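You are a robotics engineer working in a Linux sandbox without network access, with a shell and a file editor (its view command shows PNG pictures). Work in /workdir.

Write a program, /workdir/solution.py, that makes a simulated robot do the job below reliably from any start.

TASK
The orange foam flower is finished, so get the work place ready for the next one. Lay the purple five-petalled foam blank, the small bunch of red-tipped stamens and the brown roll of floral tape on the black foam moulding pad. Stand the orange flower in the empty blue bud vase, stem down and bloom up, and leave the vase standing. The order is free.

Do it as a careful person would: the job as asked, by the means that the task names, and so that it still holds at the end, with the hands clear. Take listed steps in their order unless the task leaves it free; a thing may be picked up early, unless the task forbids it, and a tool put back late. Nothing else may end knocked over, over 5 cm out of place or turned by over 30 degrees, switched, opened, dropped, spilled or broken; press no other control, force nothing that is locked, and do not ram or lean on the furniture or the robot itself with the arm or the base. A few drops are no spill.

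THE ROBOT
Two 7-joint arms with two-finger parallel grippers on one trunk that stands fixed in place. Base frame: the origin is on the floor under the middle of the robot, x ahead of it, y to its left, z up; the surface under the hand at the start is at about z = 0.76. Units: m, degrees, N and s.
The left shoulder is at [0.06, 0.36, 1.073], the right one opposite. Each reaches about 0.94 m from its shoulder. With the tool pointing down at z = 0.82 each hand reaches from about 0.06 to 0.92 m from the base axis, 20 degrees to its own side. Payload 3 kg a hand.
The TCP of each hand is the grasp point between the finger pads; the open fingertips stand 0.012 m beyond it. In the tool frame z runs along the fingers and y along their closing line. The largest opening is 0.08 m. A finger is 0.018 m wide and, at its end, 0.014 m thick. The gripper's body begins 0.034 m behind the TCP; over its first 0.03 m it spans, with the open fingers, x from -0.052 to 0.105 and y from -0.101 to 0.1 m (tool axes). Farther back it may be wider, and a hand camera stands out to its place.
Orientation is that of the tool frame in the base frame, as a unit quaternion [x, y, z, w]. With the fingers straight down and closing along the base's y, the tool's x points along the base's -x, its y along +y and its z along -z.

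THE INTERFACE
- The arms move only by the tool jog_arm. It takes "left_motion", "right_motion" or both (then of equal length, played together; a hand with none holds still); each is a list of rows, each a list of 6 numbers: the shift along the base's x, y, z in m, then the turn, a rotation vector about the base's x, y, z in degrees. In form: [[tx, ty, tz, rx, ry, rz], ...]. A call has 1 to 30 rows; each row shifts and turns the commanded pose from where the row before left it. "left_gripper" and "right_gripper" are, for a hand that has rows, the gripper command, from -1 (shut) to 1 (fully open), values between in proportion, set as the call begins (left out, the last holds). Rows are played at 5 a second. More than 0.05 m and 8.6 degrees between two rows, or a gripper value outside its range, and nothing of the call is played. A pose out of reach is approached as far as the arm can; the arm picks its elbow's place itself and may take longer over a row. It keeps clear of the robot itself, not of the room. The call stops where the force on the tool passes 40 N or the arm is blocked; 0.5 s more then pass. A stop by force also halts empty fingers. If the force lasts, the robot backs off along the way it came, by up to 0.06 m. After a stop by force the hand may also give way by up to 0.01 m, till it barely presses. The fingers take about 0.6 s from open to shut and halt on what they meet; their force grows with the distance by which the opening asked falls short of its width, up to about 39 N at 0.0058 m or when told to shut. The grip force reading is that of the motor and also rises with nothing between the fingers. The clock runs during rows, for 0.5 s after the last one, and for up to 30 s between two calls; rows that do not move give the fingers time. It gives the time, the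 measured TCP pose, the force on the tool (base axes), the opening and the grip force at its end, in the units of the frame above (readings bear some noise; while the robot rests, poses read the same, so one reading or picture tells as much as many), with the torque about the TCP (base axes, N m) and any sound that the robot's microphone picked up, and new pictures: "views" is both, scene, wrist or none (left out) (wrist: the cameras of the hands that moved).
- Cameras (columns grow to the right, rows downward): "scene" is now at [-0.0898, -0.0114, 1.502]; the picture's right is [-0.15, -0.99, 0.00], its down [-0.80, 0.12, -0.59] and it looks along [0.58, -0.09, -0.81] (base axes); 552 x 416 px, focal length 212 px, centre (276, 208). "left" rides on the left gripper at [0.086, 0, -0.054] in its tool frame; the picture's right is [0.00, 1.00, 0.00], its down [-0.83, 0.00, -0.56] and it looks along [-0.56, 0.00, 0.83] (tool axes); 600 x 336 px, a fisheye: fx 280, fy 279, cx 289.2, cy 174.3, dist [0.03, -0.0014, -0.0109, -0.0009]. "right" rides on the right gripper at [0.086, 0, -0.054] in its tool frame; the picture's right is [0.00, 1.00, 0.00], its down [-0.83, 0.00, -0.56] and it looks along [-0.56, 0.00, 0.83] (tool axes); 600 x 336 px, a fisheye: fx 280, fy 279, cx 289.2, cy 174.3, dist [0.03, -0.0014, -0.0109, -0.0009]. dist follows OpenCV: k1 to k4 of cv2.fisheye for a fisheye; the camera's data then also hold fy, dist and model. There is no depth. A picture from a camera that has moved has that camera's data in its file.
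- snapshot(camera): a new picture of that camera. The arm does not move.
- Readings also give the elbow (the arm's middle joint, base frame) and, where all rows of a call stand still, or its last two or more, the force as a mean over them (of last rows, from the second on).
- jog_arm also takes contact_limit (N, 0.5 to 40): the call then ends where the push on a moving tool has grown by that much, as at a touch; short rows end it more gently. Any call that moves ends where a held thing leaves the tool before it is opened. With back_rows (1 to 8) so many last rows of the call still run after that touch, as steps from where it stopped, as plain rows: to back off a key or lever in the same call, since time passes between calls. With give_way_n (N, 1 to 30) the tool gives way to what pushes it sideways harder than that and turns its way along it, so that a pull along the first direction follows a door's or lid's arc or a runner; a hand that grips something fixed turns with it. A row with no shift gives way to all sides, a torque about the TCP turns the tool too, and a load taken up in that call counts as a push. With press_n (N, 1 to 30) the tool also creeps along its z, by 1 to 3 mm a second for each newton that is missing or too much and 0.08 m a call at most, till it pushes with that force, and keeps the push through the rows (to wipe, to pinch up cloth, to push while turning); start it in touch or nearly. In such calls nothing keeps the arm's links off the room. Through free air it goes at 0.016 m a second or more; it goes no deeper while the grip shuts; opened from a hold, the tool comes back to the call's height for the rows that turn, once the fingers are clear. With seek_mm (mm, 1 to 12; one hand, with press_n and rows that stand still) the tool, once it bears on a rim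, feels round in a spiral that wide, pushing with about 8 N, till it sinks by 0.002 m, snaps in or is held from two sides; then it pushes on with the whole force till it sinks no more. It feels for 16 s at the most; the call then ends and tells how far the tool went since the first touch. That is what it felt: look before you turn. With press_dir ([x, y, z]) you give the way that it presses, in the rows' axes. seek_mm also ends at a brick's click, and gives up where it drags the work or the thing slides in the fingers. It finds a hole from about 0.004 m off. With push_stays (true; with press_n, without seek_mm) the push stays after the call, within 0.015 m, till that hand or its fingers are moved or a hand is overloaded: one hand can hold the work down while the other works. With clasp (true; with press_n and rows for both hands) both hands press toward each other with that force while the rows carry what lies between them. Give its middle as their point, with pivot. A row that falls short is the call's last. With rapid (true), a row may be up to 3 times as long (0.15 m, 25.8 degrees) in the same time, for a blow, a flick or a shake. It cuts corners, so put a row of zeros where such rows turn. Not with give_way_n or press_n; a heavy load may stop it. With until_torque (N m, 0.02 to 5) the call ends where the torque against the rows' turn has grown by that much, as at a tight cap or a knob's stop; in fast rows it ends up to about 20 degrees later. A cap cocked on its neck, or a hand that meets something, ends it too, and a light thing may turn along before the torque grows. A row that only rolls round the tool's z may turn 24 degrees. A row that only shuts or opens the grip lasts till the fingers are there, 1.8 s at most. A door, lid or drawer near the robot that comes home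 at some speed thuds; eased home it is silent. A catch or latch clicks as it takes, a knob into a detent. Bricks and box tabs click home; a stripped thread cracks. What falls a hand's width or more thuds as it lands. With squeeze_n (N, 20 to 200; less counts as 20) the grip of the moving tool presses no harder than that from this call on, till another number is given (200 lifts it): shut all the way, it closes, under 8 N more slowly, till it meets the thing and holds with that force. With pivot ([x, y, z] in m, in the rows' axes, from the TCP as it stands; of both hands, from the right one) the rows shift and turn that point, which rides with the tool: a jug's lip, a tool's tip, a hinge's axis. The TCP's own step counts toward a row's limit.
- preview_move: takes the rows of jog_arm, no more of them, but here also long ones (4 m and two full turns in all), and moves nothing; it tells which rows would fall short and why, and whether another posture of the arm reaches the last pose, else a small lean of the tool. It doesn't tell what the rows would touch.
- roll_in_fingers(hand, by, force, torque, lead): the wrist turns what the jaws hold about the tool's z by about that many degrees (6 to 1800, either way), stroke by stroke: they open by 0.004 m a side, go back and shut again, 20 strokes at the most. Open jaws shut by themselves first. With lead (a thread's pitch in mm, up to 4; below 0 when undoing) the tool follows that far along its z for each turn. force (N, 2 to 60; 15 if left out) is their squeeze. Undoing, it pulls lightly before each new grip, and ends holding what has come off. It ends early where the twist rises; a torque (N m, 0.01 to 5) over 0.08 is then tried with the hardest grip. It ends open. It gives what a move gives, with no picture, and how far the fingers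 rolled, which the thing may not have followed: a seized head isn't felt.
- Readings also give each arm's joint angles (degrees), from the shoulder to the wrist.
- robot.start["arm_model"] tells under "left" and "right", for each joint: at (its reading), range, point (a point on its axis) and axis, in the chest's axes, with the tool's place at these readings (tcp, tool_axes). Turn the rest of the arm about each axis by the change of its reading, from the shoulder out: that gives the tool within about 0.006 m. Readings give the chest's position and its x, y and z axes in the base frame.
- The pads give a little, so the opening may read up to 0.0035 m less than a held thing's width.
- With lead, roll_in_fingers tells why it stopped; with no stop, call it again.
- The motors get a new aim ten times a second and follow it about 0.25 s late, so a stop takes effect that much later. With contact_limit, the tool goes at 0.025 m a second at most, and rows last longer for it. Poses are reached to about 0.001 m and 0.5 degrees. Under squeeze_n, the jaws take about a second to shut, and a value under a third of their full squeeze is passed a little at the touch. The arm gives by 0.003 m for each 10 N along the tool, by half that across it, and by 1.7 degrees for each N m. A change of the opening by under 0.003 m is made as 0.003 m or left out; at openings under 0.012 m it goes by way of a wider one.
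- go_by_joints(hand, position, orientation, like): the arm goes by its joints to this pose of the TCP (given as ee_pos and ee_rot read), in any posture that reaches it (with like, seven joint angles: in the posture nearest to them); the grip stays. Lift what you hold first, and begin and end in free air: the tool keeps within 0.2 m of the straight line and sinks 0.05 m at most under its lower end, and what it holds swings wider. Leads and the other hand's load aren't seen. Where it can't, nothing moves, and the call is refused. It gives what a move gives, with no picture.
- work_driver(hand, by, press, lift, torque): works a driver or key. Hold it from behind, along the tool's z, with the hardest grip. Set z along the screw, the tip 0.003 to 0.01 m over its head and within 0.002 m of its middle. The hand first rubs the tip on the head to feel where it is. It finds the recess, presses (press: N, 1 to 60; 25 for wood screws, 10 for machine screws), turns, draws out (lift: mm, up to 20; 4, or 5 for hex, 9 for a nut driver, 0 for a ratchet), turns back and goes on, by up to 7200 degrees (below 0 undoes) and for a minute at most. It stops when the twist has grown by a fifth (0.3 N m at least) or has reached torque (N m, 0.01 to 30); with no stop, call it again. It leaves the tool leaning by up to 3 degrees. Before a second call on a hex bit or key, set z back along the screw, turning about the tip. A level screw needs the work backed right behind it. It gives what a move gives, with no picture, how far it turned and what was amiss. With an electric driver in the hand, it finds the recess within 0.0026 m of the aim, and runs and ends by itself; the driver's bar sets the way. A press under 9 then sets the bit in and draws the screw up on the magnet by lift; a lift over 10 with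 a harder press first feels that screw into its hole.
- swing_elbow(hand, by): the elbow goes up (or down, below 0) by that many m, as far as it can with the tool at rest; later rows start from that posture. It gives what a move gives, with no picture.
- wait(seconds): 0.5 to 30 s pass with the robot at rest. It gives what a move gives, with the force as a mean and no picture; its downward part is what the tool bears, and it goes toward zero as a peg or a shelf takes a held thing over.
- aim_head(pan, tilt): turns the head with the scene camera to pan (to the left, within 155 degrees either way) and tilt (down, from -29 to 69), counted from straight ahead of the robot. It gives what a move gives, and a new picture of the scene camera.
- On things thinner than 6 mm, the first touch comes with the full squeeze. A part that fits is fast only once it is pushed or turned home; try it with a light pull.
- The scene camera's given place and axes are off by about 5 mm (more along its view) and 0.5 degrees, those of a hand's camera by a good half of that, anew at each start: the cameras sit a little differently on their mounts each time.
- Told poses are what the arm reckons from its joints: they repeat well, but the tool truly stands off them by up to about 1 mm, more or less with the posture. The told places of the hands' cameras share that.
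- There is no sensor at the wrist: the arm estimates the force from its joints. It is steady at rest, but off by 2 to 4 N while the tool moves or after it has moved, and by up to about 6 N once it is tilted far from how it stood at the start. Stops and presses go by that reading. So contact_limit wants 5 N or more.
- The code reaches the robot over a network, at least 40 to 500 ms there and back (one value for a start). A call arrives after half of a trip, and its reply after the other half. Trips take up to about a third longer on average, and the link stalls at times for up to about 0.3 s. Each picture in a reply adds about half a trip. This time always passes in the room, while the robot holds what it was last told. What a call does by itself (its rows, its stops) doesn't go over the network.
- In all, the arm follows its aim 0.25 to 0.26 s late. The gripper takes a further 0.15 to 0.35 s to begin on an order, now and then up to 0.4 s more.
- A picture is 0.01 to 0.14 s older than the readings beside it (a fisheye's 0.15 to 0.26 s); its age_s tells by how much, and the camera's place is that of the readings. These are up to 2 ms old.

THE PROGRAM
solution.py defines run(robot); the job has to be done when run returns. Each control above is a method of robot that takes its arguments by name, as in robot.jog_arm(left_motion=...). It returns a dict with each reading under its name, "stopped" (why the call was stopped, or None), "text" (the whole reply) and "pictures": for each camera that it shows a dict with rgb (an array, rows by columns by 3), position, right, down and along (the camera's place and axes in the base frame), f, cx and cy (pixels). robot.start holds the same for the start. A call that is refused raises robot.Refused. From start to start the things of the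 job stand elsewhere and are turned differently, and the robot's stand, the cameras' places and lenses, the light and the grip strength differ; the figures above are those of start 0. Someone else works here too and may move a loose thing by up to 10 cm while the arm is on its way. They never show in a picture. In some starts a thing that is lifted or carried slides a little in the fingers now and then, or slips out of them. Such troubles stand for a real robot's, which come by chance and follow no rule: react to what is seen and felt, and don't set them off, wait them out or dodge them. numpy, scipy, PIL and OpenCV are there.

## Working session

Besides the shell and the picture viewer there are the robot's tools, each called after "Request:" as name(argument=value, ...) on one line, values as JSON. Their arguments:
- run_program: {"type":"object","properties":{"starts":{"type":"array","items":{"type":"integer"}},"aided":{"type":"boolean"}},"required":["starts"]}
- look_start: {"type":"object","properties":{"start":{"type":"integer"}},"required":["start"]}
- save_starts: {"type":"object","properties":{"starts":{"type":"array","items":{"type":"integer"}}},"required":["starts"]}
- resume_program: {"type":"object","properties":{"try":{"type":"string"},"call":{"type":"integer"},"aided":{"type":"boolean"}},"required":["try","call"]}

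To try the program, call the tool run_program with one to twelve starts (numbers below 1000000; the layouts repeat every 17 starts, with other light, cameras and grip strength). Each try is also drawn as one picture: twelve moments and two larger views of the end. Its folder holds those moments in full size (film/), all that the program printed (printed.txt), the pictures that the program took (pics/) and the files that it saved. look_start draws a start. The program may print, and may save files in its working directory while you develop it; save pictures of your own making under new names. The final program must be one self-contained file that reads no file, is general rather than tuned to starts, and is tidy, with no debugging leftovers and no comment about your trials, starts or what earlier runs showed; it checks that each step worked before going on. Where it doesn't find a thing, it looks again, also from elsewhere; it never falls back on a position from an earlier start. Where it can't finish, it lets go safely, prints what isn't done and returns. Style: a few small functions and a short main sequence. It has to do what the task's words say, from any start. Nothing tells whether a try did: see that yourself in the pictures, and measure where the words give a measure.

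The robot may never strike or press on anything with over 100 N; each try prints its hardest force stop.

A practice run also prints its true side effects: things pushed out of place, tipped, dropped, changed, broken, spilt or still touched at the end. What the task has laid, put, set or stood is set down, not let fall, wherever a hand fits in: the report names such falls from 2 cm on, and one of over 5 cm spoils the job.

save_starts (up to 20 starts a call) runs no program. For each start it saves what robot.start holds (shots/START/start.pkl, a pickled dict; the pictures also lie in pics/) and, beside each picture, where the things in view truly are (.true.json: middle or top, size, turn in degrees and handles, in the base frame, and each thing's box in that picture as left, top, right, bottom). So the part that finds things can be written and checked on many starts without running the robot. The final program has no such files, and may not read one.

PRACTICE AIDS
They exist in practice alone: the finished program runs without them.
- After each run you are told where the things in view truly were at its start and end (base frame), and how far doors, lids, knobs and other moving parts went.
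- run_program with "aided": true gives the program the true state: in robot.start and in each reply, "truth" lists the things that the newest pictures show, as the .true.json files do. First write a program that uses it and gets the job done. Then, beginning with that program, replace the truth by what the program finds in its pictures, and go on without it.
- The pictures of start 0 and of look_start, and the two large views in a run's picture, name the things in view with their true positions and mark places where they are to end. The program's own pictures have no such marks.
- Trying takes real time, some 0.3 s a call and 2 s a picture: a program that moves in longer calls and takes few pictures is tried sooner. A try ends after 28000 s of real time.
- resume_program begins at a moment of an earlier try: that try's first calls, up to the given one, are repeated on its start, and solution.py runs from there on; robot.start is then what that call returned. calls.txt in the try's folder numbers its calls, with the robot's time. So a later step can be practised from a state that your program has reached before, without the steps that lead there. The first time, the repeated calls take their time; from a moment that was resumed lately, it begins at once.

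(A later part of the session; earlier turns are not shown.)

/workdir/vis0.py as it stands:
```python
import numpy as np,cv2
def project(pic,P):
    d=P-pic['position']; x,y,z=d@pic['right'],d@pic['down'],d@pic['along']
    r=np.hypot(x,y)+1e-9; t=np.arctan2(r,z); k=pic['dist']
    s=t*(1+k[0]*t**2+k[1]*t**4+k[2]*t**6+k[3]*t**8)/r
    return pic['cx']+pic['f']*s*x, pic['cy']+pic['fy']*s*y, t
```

View /workdir/v/a.png

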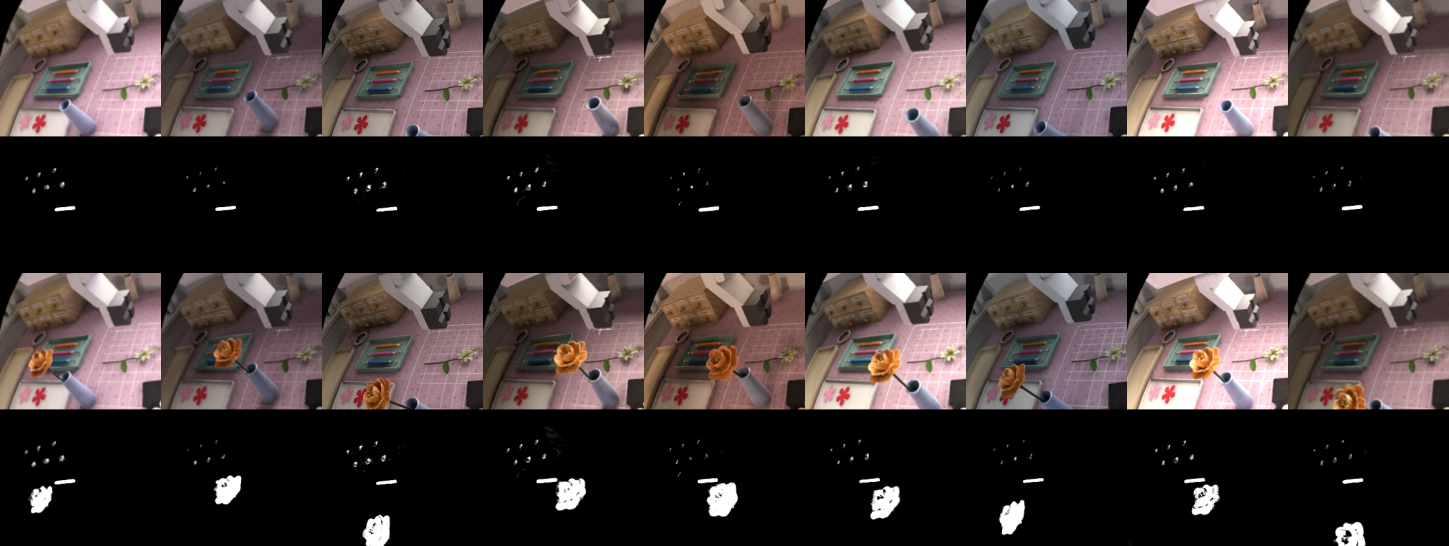

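```bash
cd /workdir && wc -l main.py hook.py && sed -n 1,330p main.py
```

```text
  504 main.py
   26 hook.py
  530 total
"""Lays the purple blank, the stamens and the brown tape on the moulding pad and stands the orange flower in the vase.

Things are found by projecting small point models of them into the pictures of the hand cameras.
A pose on the table is (x, y, yaw). Units are metres, degrees and newtons, in the base frame.
"""
from collections import namedtuple

import cv2
import numpy as np
from scipy.ndimage import map_coordinates
from scipy.spatial.transform import Rotation

TABLE = 0.76
PAD_TOP = TABLE + 0.008
PAD_HALF = np.array([0.0665, 0.097])
VASE_MOUTH = TABLE + 0.102
STEM = 0.125  # from the flower's grip point to the end of its stem
CARRY = TABLE + 0.05
HIGH = TABLE + 0.29  # the fingertips clear everything on the table
UP = np.array([0.0, 0.0, 1.0])
CAMERA_ON_TOOL = [0.086, 0, -0.054]
RIGHT_SHOULDER = np.array([0.06, -0.36])
EASY_POSTURE = [0, -25, 0, 145, 0, 60, 0]
TRIES = 6

# The jaws' opening to go in with, to close to, the least that shows a hold, and to let go with.
Jaws = namedtuple("Jaws", "wide shut holding loose")
JAWS = {
    "purple blank": Jaws(0.018, 0, 0.0006, 0.028),
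    "stamens": Jaws(0.043, 0.022, 0.0243, 0.036),
    "tape roll": Jaws(0.03, 0, 0.004, 0.018),
    "flower": Jaws(0.04, 0, 0.0004, 0.07),
}
# Each thing's preferred spot in the pad's frame, the radius it needs there, and the grip point from that spot.
SPOTS = {
    "purple blank": ([-0.031, -0.018, 0], 0.03, [0, 0, 0]),
    "stamens": ([0, -0.072, 0], 0.017, [0, 0, 0]),
    "tape roll": ([0.029, -0.004, 0], 0.032, [0, -0.029, 0]),
}


class Failure(Exception):
    """A step did not work."""


# Geometry

def heading(degrees):
    angle = np.radians(degrees)
    return np.stack([np.cos(angle), np.sin(angle), 0 * angle], -1)


def attitude(yaw, pitch):
    """The fingers point down, swung by pitch toward the heading yaw; the camera is behind them."""
    return Rotation.from_euler("ZY", [yaw, 180 - pitch], degrees=True)


def at(place, z):
    return np.array([place[0], place[1], z])


def grid(*axes):
    return np.stack(np.meshgrid(*axes, indexing="ij"), -1).reshape(-1, len(axes))


def arcs(radii, heights, angles=np.arange(0, 360, 20)):
    radius, z, angle = grid(radii, heights, angles).T
    return radius[:, None] * heading(angle) + z[:, None] * UP


def outline(half, z):
    corners = np.c_[half * [[1, 1], [1, -1], [-1, -1], [-1, 1], [1, 1]], [z] * 5]
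    return np.linspace(corners[:-1], corners[1:], 12).reshape(-1, 3)


def placed(points, poses, z):
    """The points of a model at each of the poses, as an array of poses by points by 3."""
    poses, points = np.atleast_2d(poses)[:, None], np.atleast_2d(points)
    turned = points[:, :1] * heading(poses[..., 2]) + points[:, 1:2] * heading(poses[..., 2] + 90)
    return poses * [1, 1, 0] + turned + (points[:, 2:] + z) * UP


# Seeing

# The turn after which a thing looks the same, the least score that counts, and the cue that its points show.
Model = namedtuple("Model", "period least parts")
PETALS = np.arange(0, 360, 72)
VASE_WALL = np.vstack([arcs([r], [z]) for r, z in ((.018, .006), (.02, .025), (.017, .055), (.013, .085), (.012, .1))])
MODELS = {
    "pad": Model(180, 0.8, [
        ("dark", outline(PAD_HALF - 0.012, 0.008)),
        ("dark", outline(PAD_HALF - 0.003, 0.008)),
        ("not dark", outline(PAD_HALF + 0.005, 0.006))]),
    "vase": Model(0, 0.65, [
        ("blue", arcs([0.005], [0.02, 0.05, 0.08], PETALS)),
        ("blue", VASE_WALL)]),
    "flower": Model(360, 0.7, [
        ("orange", grid([0.024, 0.03, 0.036], np.linspace(-0.018, 0.018, 5), [0.027, 0.04])),
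        ("stem", np.linspace([-0.12, 0, 0.003], [0, 0, 0.02], 30)),
        ("not orange", grid([0.002, 0.056], [-0.015, 0.015], [0.025]))]),
    "standing flower": Model(360, 0.65, [
        ("orange", arcs([0.006, 0.014], [0.172], PETALS) + [0.028, 0, 0]),
        ("blue", VASE_WALL)]),
    "purple blank": Model(72, 0.7, [
        ("purple", arcs([0.008], [0])),
        ("purple", arcs([0.02, 0.028], [0], np.r_[PETALS - 3, PETALS + 3])),
        ("not purple", np.vstack([arcs([0.026], [0], PETALS + 36), arcs([0.034], [0], PETALS)]))]),
    "blank on the pad": Model(0, 0.65, [
        ("pink or purple", arcs([0.006, 0.012, 0.018], [0.002])),
        ("not pink or purple", arcs([0.036], [0.002]))]),
    "tape roll": Model(0, 0.7, [
        ("brown", arcs([0.026, 0.031], [0.003, 0.012])),
        ("not brown", arcs([0.014, 0.043], [0.006]))]),
    "stamens": Model(360, 0.55, [
        ("red", arcs([0.0205], [0.003], np.linspace(-34, 34, 11))),
        ("pale", arcs([0.004, 0.008, 0.012], [0.003], np.linspace(-22, 22, 5))),
        ("wire", np.linspace([-0.03, 0, 0.001], [-0.001, 0, 0.002], 15)),
        ("not red", arcs([0.029], [0.003], np.linspace(-34, 34, 7))),
        ("not pale", grid([-0.012, -0.006, 0], [-0.009, 0.009], [0]))]),
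}


def sample(picture, image, points, outside=0.0):
    """The image's values where the fisheye camera sees these points."""
    x, y, z = ((points - picture["position"]) @ picture[axis] for axis in ("right", "down", "along"))
    radius = np.hypot(x, y) + 1e-9
    angle = np.minimum(np.arctan2(radius, z), 1.3)
    scale = angle * np.polyval([*picture["dist"][::-1], 1], angle ** 2) / radius
    pixels = [picture["cy"] + picture["fy"] * scale * y, picture["cx"] + picture["f"] * scale * x]
    return map_coordinates(image, pixels, order=1, cval=outside)


def ramp(value, low, high):
    return np.clip((value - low) / (high - low), 0, 1)


def against_cloth(rgb, glare):
    """Redness, blueness and lightness as log ratios to the pink table cloth. Glare is taken for the cloth's colour."""
    log = np.log(rgb + 8)
    red, blue, light = log[0] - log[1], log[2] - log[1], log[1]
    bright = light > np.percentile(light, 70) - 0.5
    cloth = bright & (np.abs(red + blue - 0.3) < 0.14) & (glare.max(0) < 0.5)
    red, blue = (plane - (np.median(plane[cloth]) if cloth.any() else 0.15) for plane in (red, blue))
    return red - glare[0] * np.minimum(red, 0), blue - glare[2] * np.minimum(blue, 0), light - np.median(light[bright])


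def with_cues(picture):
    """Adds maps, from 0 to 1, of colours and thin dark lines."""
    rgb = cv2.GaussianBlur(picture["rgb"].astype(np.float32), (0, 0), 0.6).transpose(2, 0, 1)
    glare = ramp(rgb, 245, 252)
    red, blue, light = against_cloth(rgb, glare)
    less_green = cv2.medianBlur(rgb[1].astype(np.uint8), 121) - rgb[1]
    log = np.log(rgb + 8)
    thin = cv2.morphologyEx(log.mean(0), cv2.MORPH_BLACKHAT, np.ones((5, 5)))
    olive = cv2.morphologyEx(0.5 * log[0] - log[1] + log[2], cv2.MORPH_BLACKHAT, np.ones((11, 11)))
    cues = {
        "purple": np.maximum(ramp(blue, 0.08, 0.22) * ramp(blue + red, -0.02, 0.08) * ramp(blue - red, 0.05, 0.15),
                             glare[2] * ramp(less_green, 4, 14)),
        "pink or purple": ramp(np.minimum(rgb[0], rgb[2]) - rgb[1], 6, 16),
        "blue": ramp(blue - red, 0.1, 0.25) * ramp(blue + red, 0.12, 0.04) * ramp(blue, -0.06, 0.01),
        "orange": ramp(blue, -0.2, -0.45) * np.maximum(ramp(red, 0.06, 0.18), glare[0] * ramp(light, 0.05, -0.05)),
        "brown": ramp(blue, -0.08, -0.2) * ramp(light, -0.2, -0.45) * ramp(red, -0.12, -0.04),
        "red": ramp(red, 0.04, 0.3) * ramp(blue, -0.32, -0.2),
        "pale": np.maximum(ramp(red, -0.02, -0.12) * ramp(blue, -0.3, -0.2) * ramp(light, -0.9, -0.6), 0.35 * glare[0]),
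        "dark": ramp(light, -0.45, -0.95),
        "stem": ramp(olive, 0.06, 0.45),
        "wire": np.maximum(ramp(thin, 0.01, 0.2), ramp(light, -0.7, -1.0)),
    }
    return {**picture, **cues, **{"not " + name: 1 - cue for name, cue in cues.items()}}


def agreement(pictures, parts):
    """From 0 to 1: how well all the parts show their cues in all the pictures."""
    means = [sample(picture, picture[cue], points).mean(-1) for cue, points in parts for picture in pictures]
    return np.prod(means, 0) ** (1 / len(means))


def climb(score, candidates, steps):
    """The best of the candidates, refined on ever finer grids, and its score."""
    best = candidates[np.argmax(score(candidates))]
    for shrink in (1, 0.5, 0.25, 0.12):
        candidates = best + shrink * grid(*[np.linspace(-step, step, 5 if step else 1) for step in steps])
        scores = score(candidates)
        best = candidates[scores >= scores.max() - 1e-3].mean(0)
    return best, scores.max()


def best_match(pictures, name, centre, reach, z):
    """Tries the whole model, turned every way, at the spots where its first part fits best."""
    period, _, parts = MODELS[name]
    step = 0.008 if name == "pad" else 0.003
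    cue, points = parts[0]
    middle = points.mean(0) * [1, 1, 0]
    spots = grid(*[np.arange(-reach, reach, step) + c for c in centre[:2]], [0])
    fits = agreement(pictures, [(cue, placed((points - middle) * [0.6, 0.6, 1] if period == 360 else points, spots, z))])
    yaws = np.arange(0, period or 1, 3) - period / 2
    poses = spots[np.argsort(-fits)[:150], None] - middle[0] * heading(yaws) + yaws[:, None] * UP
    return climb(lambda tried: agreement(pictures, [(c, placed(p, tried, z)) for c, p in parts]),
                 poses.reshape(-1, 3), [1.4 * step, 1.4 * step, 5 if period else 0])


def locate(pictures, name, centre, reach, z=TABLE):
    """The pose of the thing within reach of the centre, resting at height z, or None."""
    pose, score = best_match(pictures, name, centre, reach, z)
    return pose if score >= MODELS[name].least else None


def stem_end(pictures, grip):
    """Where the stem that hangs from the grip point ends."""
    shares = np.linspace(0.4, 0.92, 24)[:, None]
    ends = grip + grid(np.arange(-0.02, 0.02, 0.002), np.arange(-0.06, 0.06, 0.002), [-STEM])
    end, score = climb(lambda tried: agreement(pictures, [("stem", grip + shares * (tried[:, None] - grip))]),
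                       ends, [0.003, 0.003, 0])
    return end if score >= 0.35 else None


def within_pad(place, pad, margin):
    return np.all(np.abs(heading(pad[2] + np.array([0, 90])) @ at(place - pad, 0)) < PAD_HALF + margin)


def on_pad(picture, name, pad):
    pose = locate([picture], "blank on the pad" if name == "purple blank" else name, pad, 0.11, PAD_TOP)
    return pose is not None and within_pad(pose, pad, -0.018)


def free_spot(picture, name, pad):
    """The bare spot on the pad that lies nearest to the thing's preferred one."""
    preferred, radius, _ = SPOTS[name]
    shifts = grid(np.arange(-0.06, 0.061, 0.003), np.arange(-0.045, 0.016, 0.003), [0])
    spots = placed(shifts + preferred, pad, 0)[0]
    bare = agreement([picture], [("dark", placed(arcs(radius * np.array([0.4, 0.8, 1.1]), [0]), spots, PAD_TOP))])
    return spots[np.argmax(bare - 4 * np.linalg.norm(shifts, axis=1))] + pad[2] * UP


# Moving

class Hand:
    def __init__(self, robot, side):
        self.robot, self.side, self.reply = robot, side, robot.start
        self.held, self.trail = None, []

    def read(self, key):
        return np.array(self.reply[f"{self.side}_{key}"])

    @property
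    def position(self):
        return self.read("ee_pos")

    def angles(self):
        _, across, along = Rotation.from_quat(self.read("ee_rot")).as_matrix().T
        yaw = (np.degrees(np.arctan2(-across[0], across[1])) + 135) % 360 - 135
        return np.array([yaw, np.degrees(np.arctan2(along @ heading(yaw), -along[2]))])

    def look(self):
        return with_cues(self.robot.snapshot(camera=self.side)["pictures"][self.side])

    def play(self, rows, opening=None, **options):
        """Plays the rows and tells why they were stopped, if they were."""
        if opening is not None:
            options[self.side + "_gripper"] = opening / 0.04 - 1
        self.reply = self.robot.jog_arm(**{self.side + "_motion": np.asarray(rows).tolist()}, **options)
        return self.reply["stopped"]

    def stay(self, rows, opening=None, **options):
        return self.play(np.zeros((rows, 6)), opening, **options)

    def head_for(self, position, angles=None, step=0.04, **options):
        """Goes straight toward the position and the yaw and pitch; tells why it was stopped, if it was."""
        start, shift = self.angles(), position - self.position
        end = start if angles is None else np.array(angles)
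        count = int(max(np.linalg.norm(shift) / step, np.linalg.norm(end - start) / 7)) + 1
        turns = [attitude(*between) for between in np.linspace(start, end, count + 1)]
        turns[0] = Rotation.from_quat(self.read("ee_rot"))
        rows = [np.r_[shift / count, (b * a.inv()).as_rotvec(degrees=True)] for a, b in zip(turns, turns[1:])]
        for first in range(0, count, 30):
            if stopped := self.play(rows[first:first + 30], **options):
                return stopped
        return None

    def move(self, position, angles=None, **options):
        """Like head_for, but it has to arrive, and with what it holds."""
        self.trail.append((self.position, self.angles()))
        stopped = self.head_for(position, angles, **options)
        if stopped or np.linalg.norm(self.position - position) > 0.008:
            raise Failure(stopped or f"the {self.side} hand cannot reach {position.round(2)}")
        if self.held and not self.holds():
            raise Failure("it is not between the fingers")

    def touch(self, z):
        """Lowers the hand till it meets what is expected at this height."""
        self.head_for(at(self.position, z + 0.004), contact_limit=7)
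        for _ in range(2):
            self.head_for(at(self.position, z - 0.003), step=0.0012, contact_limit=5)
            if self.position[2] < z + 0.0012:
                return
        if self.position[2] > z + 0.004:
            raise Failure("something is in the fingers' way")

    def grip(self, name, **options):
        self.stay(5, JAWS[name].shut, **options)
        self.held, self.trail = name, []

    def holds(self):
        return self.read("opening") >= JAWS[self.held].holding and self.read("finger_force") > 5

    def let_go(self):
        self.stay(4, JAWS[self.held].loose)
        self.held = None

    def put_back(self):
        """Takes what the hand still holds back the way it came, and lets go there."""
        if self.held:
            for position, angles in reversed(self.trail):
                if self.holds():
                    self.head_for(position, angles, contact_limit=10)
            self.let_go()

    def park(self):
        """Rises, withdraws to its own side and brings the arm into an easy posture."""
        home = np.array([0.42, 0.45 if self.side == "left" else -0.4, HIGH])
        self.head_for(at(self.position, HIGH))
        self.head_for(home, (0, 0), opening=0.08)
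        try:
            self.reply = self.robot.go_by_joints(
                hand=self.side, position=home.tolist(), orientation=[0, 1, 0, 0], like=EASY_POSTURE)
        except self.robot.Refused as why:
            print(f"The {self.side} arm keeps its posture: {why}")


# The job
```

```bash
cd /workdir && sed -n 330,800p main.py
```

```text
# The job

def view_pad(hand):
    """Finds the pad and looks at it from close by: its pose and that picture."""
    for view in grid([0.58, 0.7], [-0.08, -0.3, 0.12]):
        hand.head_for(at(view, HIGH), (0, 0))
        pad = locate([hand.look()], "pad", view + [0.15, 0], 0.22)
        if pad is not None:
            hand.head_for(at(pad, HIGH - 0.02) - [0.05, 0, 0], (0, 0))
            picture = hand.look()
            pad = locate([picture], "pad", pad, 0.12)
        if pad is not None:
            return pad, picture
    raise Failure("the pad is nowhere to be seen")


def grip_pose(name, pose):
    """Where, and with which yaw, the hand takes the thing."""
    if name == "flower":
        return at(pose, (pose[2] + 135) % 360 - 135)
    if name == "stamens":  # across the tips of the fan, from either end
        return at(pose + 0.019 * heading(pose[2]), (pose[2] + 60) % 180 - 60)
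    return at(pose + SPOTS[name][2], 0)


def hover_over(hand, name, pose):
    """Looks from close above, following the thing if it was moved: the grip pose, or None if it isn't there."""
    for _ in range(3):
        grip = grip_pose(name, pose)
        hand.move(at(grip, TABLE + (0.18 if name == "flower" else 0.11)), (grip[2], 0), opening=JAWS[name].wide)
        pose = locate([hand.look()], name, pose, 0.13)
        if pose is None:
            return None
        if np.linalg.norm((grip_pose(name, pose) - grip)[:2]) < 0.02:
            return grip_pose(name, pose)
    return None


def find(hand, name, pad):
    """Searches the table, from the front of the pad outward, and ends over the thing: its grip pose."""
    sideways = [0.15, 0.35, -0.05] if hand.side == "left" else [-0.08, -0.33, 0.06]
    for view in grid([-0.26, -0.1], sideways) + pad[:2]:
        hand.head_for(at(hand.position, max(hand.position[2], HIGH - 0.03)))
        hand.head_for(at(view, HIGH - 0.03), (0, -12), opening=0.08)
        pose = locate([hand.look()], name, view, 0.2)
        if pose is not None and pose[0] < pad[0] + 0.07:
            grip = grip_pose(name, pose)
            hand.move(at(grip, hand.position[2]), (grip[2], 0))
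            if (grip := hover_over(hand, name, pose)) is not None:
                return grip
    raise Failure("it is nowhere to be seen")


def lay_on_pad(hand, name, pad, picture):
    """Takes the thing with the fingertips on the table, carries it low and lets go just short of pressing the pad."""
    target = placed(SPOTS[name][2], free_spot(picture, name, pad), 0)[0, 0]
    lean = np.clip((np.linalg.norm(target[:2] - RIGHT_SHOULDER) - 0.78) * 280, 0, 14)
    fingertips = 0.012 * np.cos(np.radians(lean)) + 0.009 * np.sin(np.radians(lean))
    grip = find(hand, name, pad)
    hand.move(at(grip, CARRY), (grip[2], lean))
    floor = PAD_TOP if within_pad(grip, pad, 0.01) else TABLE
    if name == "purple blank":  # too thin to take by its edge: pinch up a fold
        hand.touch(floor + fingertips + 0.001)
        hand.stay(2, press_n=6)
        hand.grip(name, press_n=6)
    else:
        hand.touch(floor + fingertips)
        hand.grip(name)
    hand.move(at(grip, CARRY), step=0.02)
    hand.move(at(target, CARRY) - [0.15, 0, 0], (pad[2], lean))
    hand.move(at(target, CARRY))
    now = locate([hand.look()], "pad", pad, 0.12)
    if now is not None and np.linalg.norm((now - pad)[:2]) > 0.015:
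        raise Failure("the pad has been moved")
    hand.move(at(target, PAD_TOP + fingertips + 0.011), step=0.02)
    if name != "purple blank":  # whose petals hang below the fingertips
        hand.head_for(at(target, PAD_TOP + fingertips + 0.0025), step=0.003, contact_limit=7)
    hand.let_go()
    hand.move(at(target, CARRY + 0.02), step=0.02)


def side_views(hand, vase):
    """Two pictures of the vase and the space above it, from different sides."""
    pictures = []
    for yaw in (75, 30):
        camera = at(vase, VASE_MOUTH + 0.215) - 0.28 * heading(yaw)
        hand.move(camera - attitude(yaw, 25).apply(CAMERA_ON_TOOL), (yaw, 25))
        pictures.append(hand.look())
    return pictures


def thread_stem(hand, watcher, vase):
    """Lines the stem up with the vase and dips it, till the other hand's camera shows its end inside the mouth."""
    hover = hand.position[2]
    for _ in range(8):
        pictures = side_views(watcher, vase)
        vase, end = locate(pictures, "vase", vase, 0.13), stem_end(pictures, hand.position)
        if vase is None or end is None:
            break
        miss = at(vase - end, 0)
        if end[2] < VASE_MOUTH - 0.01 and np.linalg.norm(miss) < 0.009:
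            return
        yaw, pitch = hand.angles()
        ahead = (end - hand.position) @ heading(yaw)
        swing = ahead if abs(ahead) > 0.008 else 0
        if np.linalg.norm(miss) > 0.03:
            watcher.move(watcher.position - 0.1 * heading(30))
        hand.move(at(hand.position, hover))
        hand.move(hand.position + miss + swing * heading(yaw), (yaw, pitch - np.degrees(np.arctan2(swing, STEM))))
        if np.linalg.norm(miss) < 0.003 and abs(ahead) < 0.012:
            hand.trail.append((hand.position, hand.angles()))
            hand.head_for(at(hand.position, VASE_MOUTH + STEM - 0.02), contact_limit=6)
    raise Failure("its stem could not be lined up with the vase")


def stand_flower(hand, watcher, pad, picture):
    """Takes the flower by its stem, turns it upright and lowers it into the vase till it stands on the bottom."""
    vase = locate([picture], "vase", pad + [0, 0.15, 0], 0.22)
    if vase is None:
        vase = locate(side_views(watcher, pad + [0, 0.15, 0]), "vase", pad + [0, 0.15, 0], 0.25)
    if vase is None:
        raise Failure("the vase is nowhere to be seen")
    watcher.park()
    grip = find(hand, "flower", pad)
    hand.move(at(grip, TABLE + 0.07), (grip[2], 0))
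    hand.head_for(at(grip, TABLE + 0.021), contact_limit=7)
    hand.grip("flower")
    hand.move(at(grip, TABLE + 0.06) - [0.03, 0, 0], step=0.02)
    upright, hover = (-80, 82), VASE_MOUTH + STEM + 0.035
    hand.move(at(grip, TABLE + 0.17) + [-0.03, 0.03, 0], (-40, 40))
    hand.move(at(grip, hover) + [0, 0.06, 0], upright)
    hand.move(at(vase, hover))
    watcher.move(np.array([0.45, -0.25, HIGH + 0.03]), (30, 25))
    thread_stem(hand, watcher, vase)
    hand.head_for(at(hand.position, TABLE + STEM - 0.025), contact_limit=6)
    if hand.position[2] > TABLE + STEM + 0.035:
        raise Failure("its stem does not go into the vase")
    hand.let_go()
    hand.move(hand.position + attitude(*hand.angles()).apply([0, 0, -0.08]), step=0.02)


def unfinished(pad, picture):
    missing = [name for name in SPOTS if not on_pad(picture, name, pad)]
    if locate([picture], "standing flower", pad + [0, 0.15, 0], 0.22) is None:
        missing.append("flower")
    return missing


def run(robot):
    left, right = Hand(robot, "left"), Hand(robot, "right")
    tries = dict.fromkeys(JAWS, 0)
    missing = list(JAWS)
    try:
        while True:
            right.park()
            left.park()
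            pad, picture = view_pad(right)
            missing = unfinished(pad, picture)
            name = min(missing, key=lambda thing: tries[thing] // 2, default=None)
            if name is None or tries[name] == TRIES:
                break
            tries[name] += 1
            try:
                if name == "flower":
                    stand_flower(left, right, pad, picture)
                else:
                    lay_on_pad(right, name, pad, picture)
            except (Failure, robot.Refused) as why:
                print(f"{name}: {why}")
                right.put_back()
                left.put_back()
    except Failure as why:
        print(why)
    right.park()
    print("Not done: " + ", ".join(missing) if missing else "All done.")
```

```bash
cd /workdir && cat hook.py; cat ev2.py; cat data.py; cat lg.sh; ls; ls runs
```

```text
# ---- development hook
import pickle as _pk, inspect as _insp
_PICS,_LOG=[],[]
def _look(self):
    r=self.robot.snapshot(camera=self.side); p=r["pictures"][self.side]
    _PICS.append((_insp.stack()[1].function,p,r.get("truth"),self.position,self.read("ee_rot"))); _LOG.append(f"PIC {len(_PICS)-1} {_PICS[-1][0]}")
    return with_cues(p)
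Hand.look=_look
_bm=best_match
def best_match(pictures,name,centre,reach,z):
    q,s=_bm(pictures,name,centre,reach,z); _LOG.append(f"   {name} {q.round(4).tolist()} {s:.2f}"); return q,s
_se=stem_end
def stem_end(pictures,grip):
    e=_se(pictures,grip); _LOG.append(f"   stem_end {None if e is None else (e-grip).round(4)} grip {grip}"); return e
_play=Hand.play
def _p(self,rows,opening=None,**o):
    st=_play(self,rows,opening,**o); r=self.reply; h=self.side
    _LOG.append(f"{r['time_s']:.0f} {h[0]} {'/'.join(f.function for f in _insp.stack()[1:4][::-1])} {r[h+'_ee_pos']} a{self.angles().round(0)} F{r[h+'_force']} o{r[h+'_opening']} {r[h+'_finger_force']} q{np.round(r[h+'_joint angles']).astype(int).tolist()} {'STOP '+st[:110] if st else ''} {r.get('sound') or ''}")
    return st
Hand.play=_p
_run=run
def run(robot):
    try: _run(robot)
    finally:
        _pk.dump(_PICS,open('data.pkl','wb')); open('log.txt','w').write('\n'.join(_LOG)+'\n')
# usage: ev2.py which names gainTarget(0 = as is)
import data,numpy as np,cv2,time,sys
import main as M, ev
from vis0 import project
np.set_printoptions(precision=2,suppress=True,linewidth=200)
def expose(p,target):
    if not target: return p
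    cloth=M.grid(np.arange(0.38,0.8,0.01),np.arange(-0.25,0.25,0.01)+p['position'][1],[.76])
    g=np.nanpercentile(M.sample(p,p['rgb'][...,1].astype(float),cloth,np.nan),75)
    if g>target: return p
    if p['rgb'][...,0].astype(float).mean()>215: return p
    return {**p,'rgb':np.clip(p['rgb']*(target/g),0,255).astype(np.uint8)}
if __name__=='__main__':
  res={}
  for n,tag,p,t in ev.items(sys.argv[1]):
    T=ev.truths(t); p=M.with_cues(expose(p,float(sys.argv[3])))
    for name in sys.argv[2].split(','):
        name={'blank':'purple blank','tape':'tape roll'}.get(name,name)
        cx=p['position'][0]+0.1 if name not in('pad','vase') else 0.75
        vis=False;e=None
        if name in T:
            pts=np.vstack([M.placed(x,T[name][None],0.76)[0] for _,x in M.MODELS[name].parts]); u,v,_=project(p,pts)
            vis=(np.hypot(u-290,v-174)<270).all() and v.min()>0 and v.max()<240 and abs(T[name][1]-p['position'][1])<0.2 and abs(T[name][0]-cx)<0.2
        q,s=M.best_match([p],name,(cx,p['position'][1]),0.22,0.76)
        if name in T:
            e=(q-T[name])*[1000,1000,1]; sp=M.MODELS[name].period or 1; e[2]=(e[2]+sp/2)%sp-sp/2
        ok=name in T and np.hypot(*e[:2])<15
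        res.setdefault(name,[]).append((n,tag,vis,ok,float(s),e,q,name in T))
  for name,r in res.items():
    g=[x for x in r if x[2] and x[3]]; E=np.array([x[5] for x in g]); S=np.array([x[4] for x in g])
    print(name,'n',len(g),'score min/p10/med',np.percentile(S,[0,10,50]),'err mean',E.mean(0),'sd',E.std(0),'max',abs(E).max(0))
    ms=[(x[0],round(x[4],2)) for x in r if x[2] and not x[3]]
    print('  low:',[(x[0],round(x[4],2)) for x in sorted(g,key=lambda x:x[4])[:4]],' missed:',len(ms),ms[:6])
    print('  false:',[(x[0],round(x[4],2),x[6].round(2).tolist()) for x in sorted([x for x in r if not x[3] and x[7]],key=lambda x:-x[4])[:4]])
import pickle,json,glob,numpy as np,cv2
def starts():
    for d in sorted(glob.glob('shots/*'),key=lambda s:int(s.split('/')[1])):
        s=pickle.load(open(d+'/start.pkl','rb'))
        for cam in ('left','right'):
            t=json.load(open(glob.glob(f'{d}/pics/*_{cam}.true.json')[0]))
            yield d.split("/")[1]+cam[0], s["pictures"][cam], t["things"]
def runs(pat):
    for d in sorted(glob.glob(pat)):
        for i,(tag,p,t,*rest) in enumerate(pickle.load(open(d+'/data.pkl','rb'))):
            yield f"{d.split('/')[1].replace('_start','/')}:{i}",tag,p,t,rest
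# lg.sh run pattern before after
grep -h -B${3:-0} -A${4:-0} -E "$2" runs/$1/log.txt | sed -E 's/ q\[[^]]*\]//; s/stopped in row/row/; s/\((right|left) hand\): the//; s/head_for//; s/lay_on_pad\///' | cut -c1-170
base.py
base2.py
crop.py
cue.py
cue2.py
data.py
dm.py
e3.sh
ev.py
ev2.py
exp.py
hook.py
lg.sh
main.py
main_v1.py
mm.py
mont.py
o1.txt
o2.txt
o3.txt
padm.py
pics
runs
se.py
sf.py
shots
solution.py
st.py
start0
summ.py
v
vis0.py
vision.py
002_start0
003_start0
003_start1
003_start2
003_start3
003_start4
003_start5
004_start6
005_start0
006_start15
006_start2
006_start7
007_start12
007_start7
008_start15
008_start7
009_start12
009_start15
009_start3
009_start7
010_start15
010_start3
010_start7
011_start15
011_start7
012_start19
012_start24
012_start32
013_start24
013_start32
014_start19
014_start20
014_start32
017_start43
017_start44
017_start48
017_start52
017_start59
017_start62
018_start44
018_start52
```

View /workdir/start0/pics/000_scene.png

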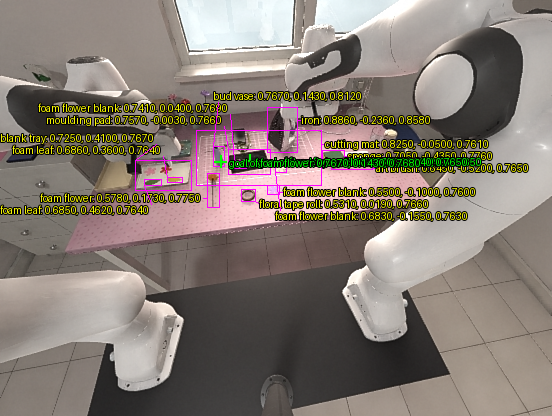

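```bash
cd /workdir && cat ev.py; cat padm.py; cat dm.py; ls runs/017_start44; cat runs/017_start44/printed.txt | head -20
```

```text
import data,numpy as np,cv2,time,sys
import main as M
from vis0 import project
np.set_printoptions(precision=2,suppress=True,linewidth=200)
def truths(t):
    out={}
    for x in t or []:
        if 'centre' not in x: continue
        C=np.array(x['centre']); nm=x['name']
        if nm=='floral tape roll' and abs(x['size'][0]-0.065)<.002 and C[0]<0.7 and C[2]<0.768: out['tape roll']=np.r_[C[:2],0]
        if nm=='moulding pad': c=np.array(x['corners']); d=c[0]-c[3]; out['pad']=np.r_[c.mean(0)[:2],np.degrees(np.arctan2(d[1],d[0]))]
        if nm=='foam flower blank' and 'lies_open' in x and C[2]<0.7612 and C[0]<0.72 and C[1]<0.05: out['purple blank']=np.r_[C[:2],0]
        if nm=='foam flower' and abs(x['size'][2]-.174)<.002 and x['tilt']>70 and C[2]<.78: out['flower']=np.r_[(C+0.038*M.heading(x['yaw']+90))[:2],x['yaw']+90]
        if nm=='bud vase' and abs(x['size'][2]-.1)<.002: out['vase']=np.r_[C[:2],0]
        if nm=='stamen bunch' and C[0]<0.7 and C[2]<.766: out['stamens']=np.r_[(C+0.008*M.heading(x['yaw']+90))[:2],x['yaw']+90]
    return out
def items(which):
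    if which.startswith('s'):
        for n,p,t in data.starts(): yield n,'start',p,t
    for pat in which.split(',')[1:]:
        for n,tag,p,t,r in data.runs(f'runs/{pat}*'):
            if tag not in('held','over_pad','blank_laid','flower_held','flower_near','stamens_near'): yield n,tag,p,t
if __name__=='__main__':
  res={}
  for n,tag,p,t in items(sys.argv[1]):
    p=M.with_cues(p); T=truths(t)
    for name in sys.argv[2].split(','):
        name={'blank':'purple blank','tape':'tape roll'}.get(name,name)
        cx=p['position'][0]+0.1 if name not in('pad','vase') else 0.75
        t0=time.time(); q,s=M.best_match([p],name,(cx,p['position'][1]),0.22,0.76); dt=time.time()-t0
        vis=False
        if name in T:
            pts=np.vstack([M.placed(x,T[name][None],0.76)[0] for _,x in M.MODELS[name].parts]); u,v,_=project(p,pts)
            vis=(np.hypot(u-290,v-174)<270).all() and v.min()>0 and v.max()<240 and abs(T[name][1]-p['position'][1])<0.2 and abs(T[name][0]-cx)<0.2
            e=(q-T[name])*[1000,1000,1]; sp=M.MODELS[name].period or 1; e[2]=(e[2]+sp/2)%sp-sp/2
        ok=name in T and np.hypot(*e[:2])<15
        res.setdefault(name,[]).append((n,tag,vis,ok,float(s),e if name in T else None,q,dt))
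  for name,r in res.items():
    g=[x for x in r if x[2] and x[3]]; E=np.array([x[5] for x in g]); S=np.array([x[4] for x in g])
    print(name,'n',len(g),'score min/p10/med',np.percentile(S,[0,10,50]),'err mean',E.mean(0),'sd',E.std(0),'max',abs(E).max(0),'t %.2f'%np.mean([x[7] for x in r]))
    print('  low:',[(x[0],x[1],round(x[4],2)) for x in sorted(g,key=lambda x:x[4])[:3]],' missed:',[(x[0],x[1],round(x[4],2)) for x in r if x[2] and not x[3]][:8])
    print('  false:',[(x[0],x[1],round(x[4],2),x[6].round(2).tolist()) for x in sorted([x for x in r if not x[3]],key=lambda x:-x[4])[:5]])
# padm.py cols rundirs... : top-down rectified crop of the pad from each close view_pad picture
import sys,pickle,cv2,numpy as np,main as M
ims=[]
for d in sys.argv[2:]:
    last=d.endswith('!'); d=d.rstrip('!')
    D=pickle.load(open(d+'/data.pkl','rb')); sel=[i for i,x in enumerate(D) if x[0]=='view_pad' and (i+1==len(D) or D[i+1][0]!='view_pad')]
    for i in (sel[-1:] if last else sel):
        p=D[i][1]; c=D[i][3]+[0.05,0,0]
        X,Y=np.meshgrid(np.linspace(.11,-.11,170),np.linspace(.15,-.15,232),indexing='ij')
        P=np.stack([X+c[0],Y+c[1],0*X+.768],-1)
        im=np.stack([M.sample(p,p['rgb'][...,k].astype(float),P) for k in(2,1,0)],-1).astype(np.uint8).copy()
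        t=f"{d.split('start')[1]}:{i}"; cv2.putText(im,t,(3,166),0,0.4,(0,0,0),3);cv2.putText(im,t,(3,166),0,0.4,(255,255,255),1); ims.append(im)
cols=int(sys.argv[1])
while len(ims)%cols: ims.append(np.zeros_like(ims[0]))
cv2.imwrite('v/a.png',np.vstack([np.hstack(ims[i:i+cols]) for i in range(0,len(ims),cols)]))
import sys,pickle,cv2,numpy as np
out,cols,sc=sys.argv[1],int(sys.argv[2]),float(sys.argv[3]); tags=sys.argv[4].split(','); ims=[]
for d in sys.argv[5:]:
    for i,(tag,p,*_) in enumerate(pickle.load(open(d+'/data.pkl','rb'))):
        if tag in tags or str(i) in tags or tags==['all']:
            im=cv2.resize(p['rgb'][::-1,::-1,::-1],None,fx=sc,fy=sc,interpolation=cv2.INTER_AREA); t=f"{d.split('start')[1]}:{i} {tag}"
            cv2.putText(im,t,(3,im.shape[0]-4),0,0.4,(0,0,0),3);cv2.putText(im,t,(3,im.shape[0]-4),0,0.4,(255,255,255),1); ims.append(im)
while len(ims)%cols: ims.append(np.zeros_like(ims[0]))
cv2.imwrite(out,np.vstack([np.hstack(ims[i:i+cols]) for i in range(0,len(ims),cols)]))
calls.txt
data.pkl
film
film.png
log.txt
pics
printed.txt
solution.py
stamens: stopped in row 7 (right hand): the held thing left the tool; the commanded pose is now the measured one
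stamens: it is not between the fingers
stamens: it is not between the fingers
All done.
```

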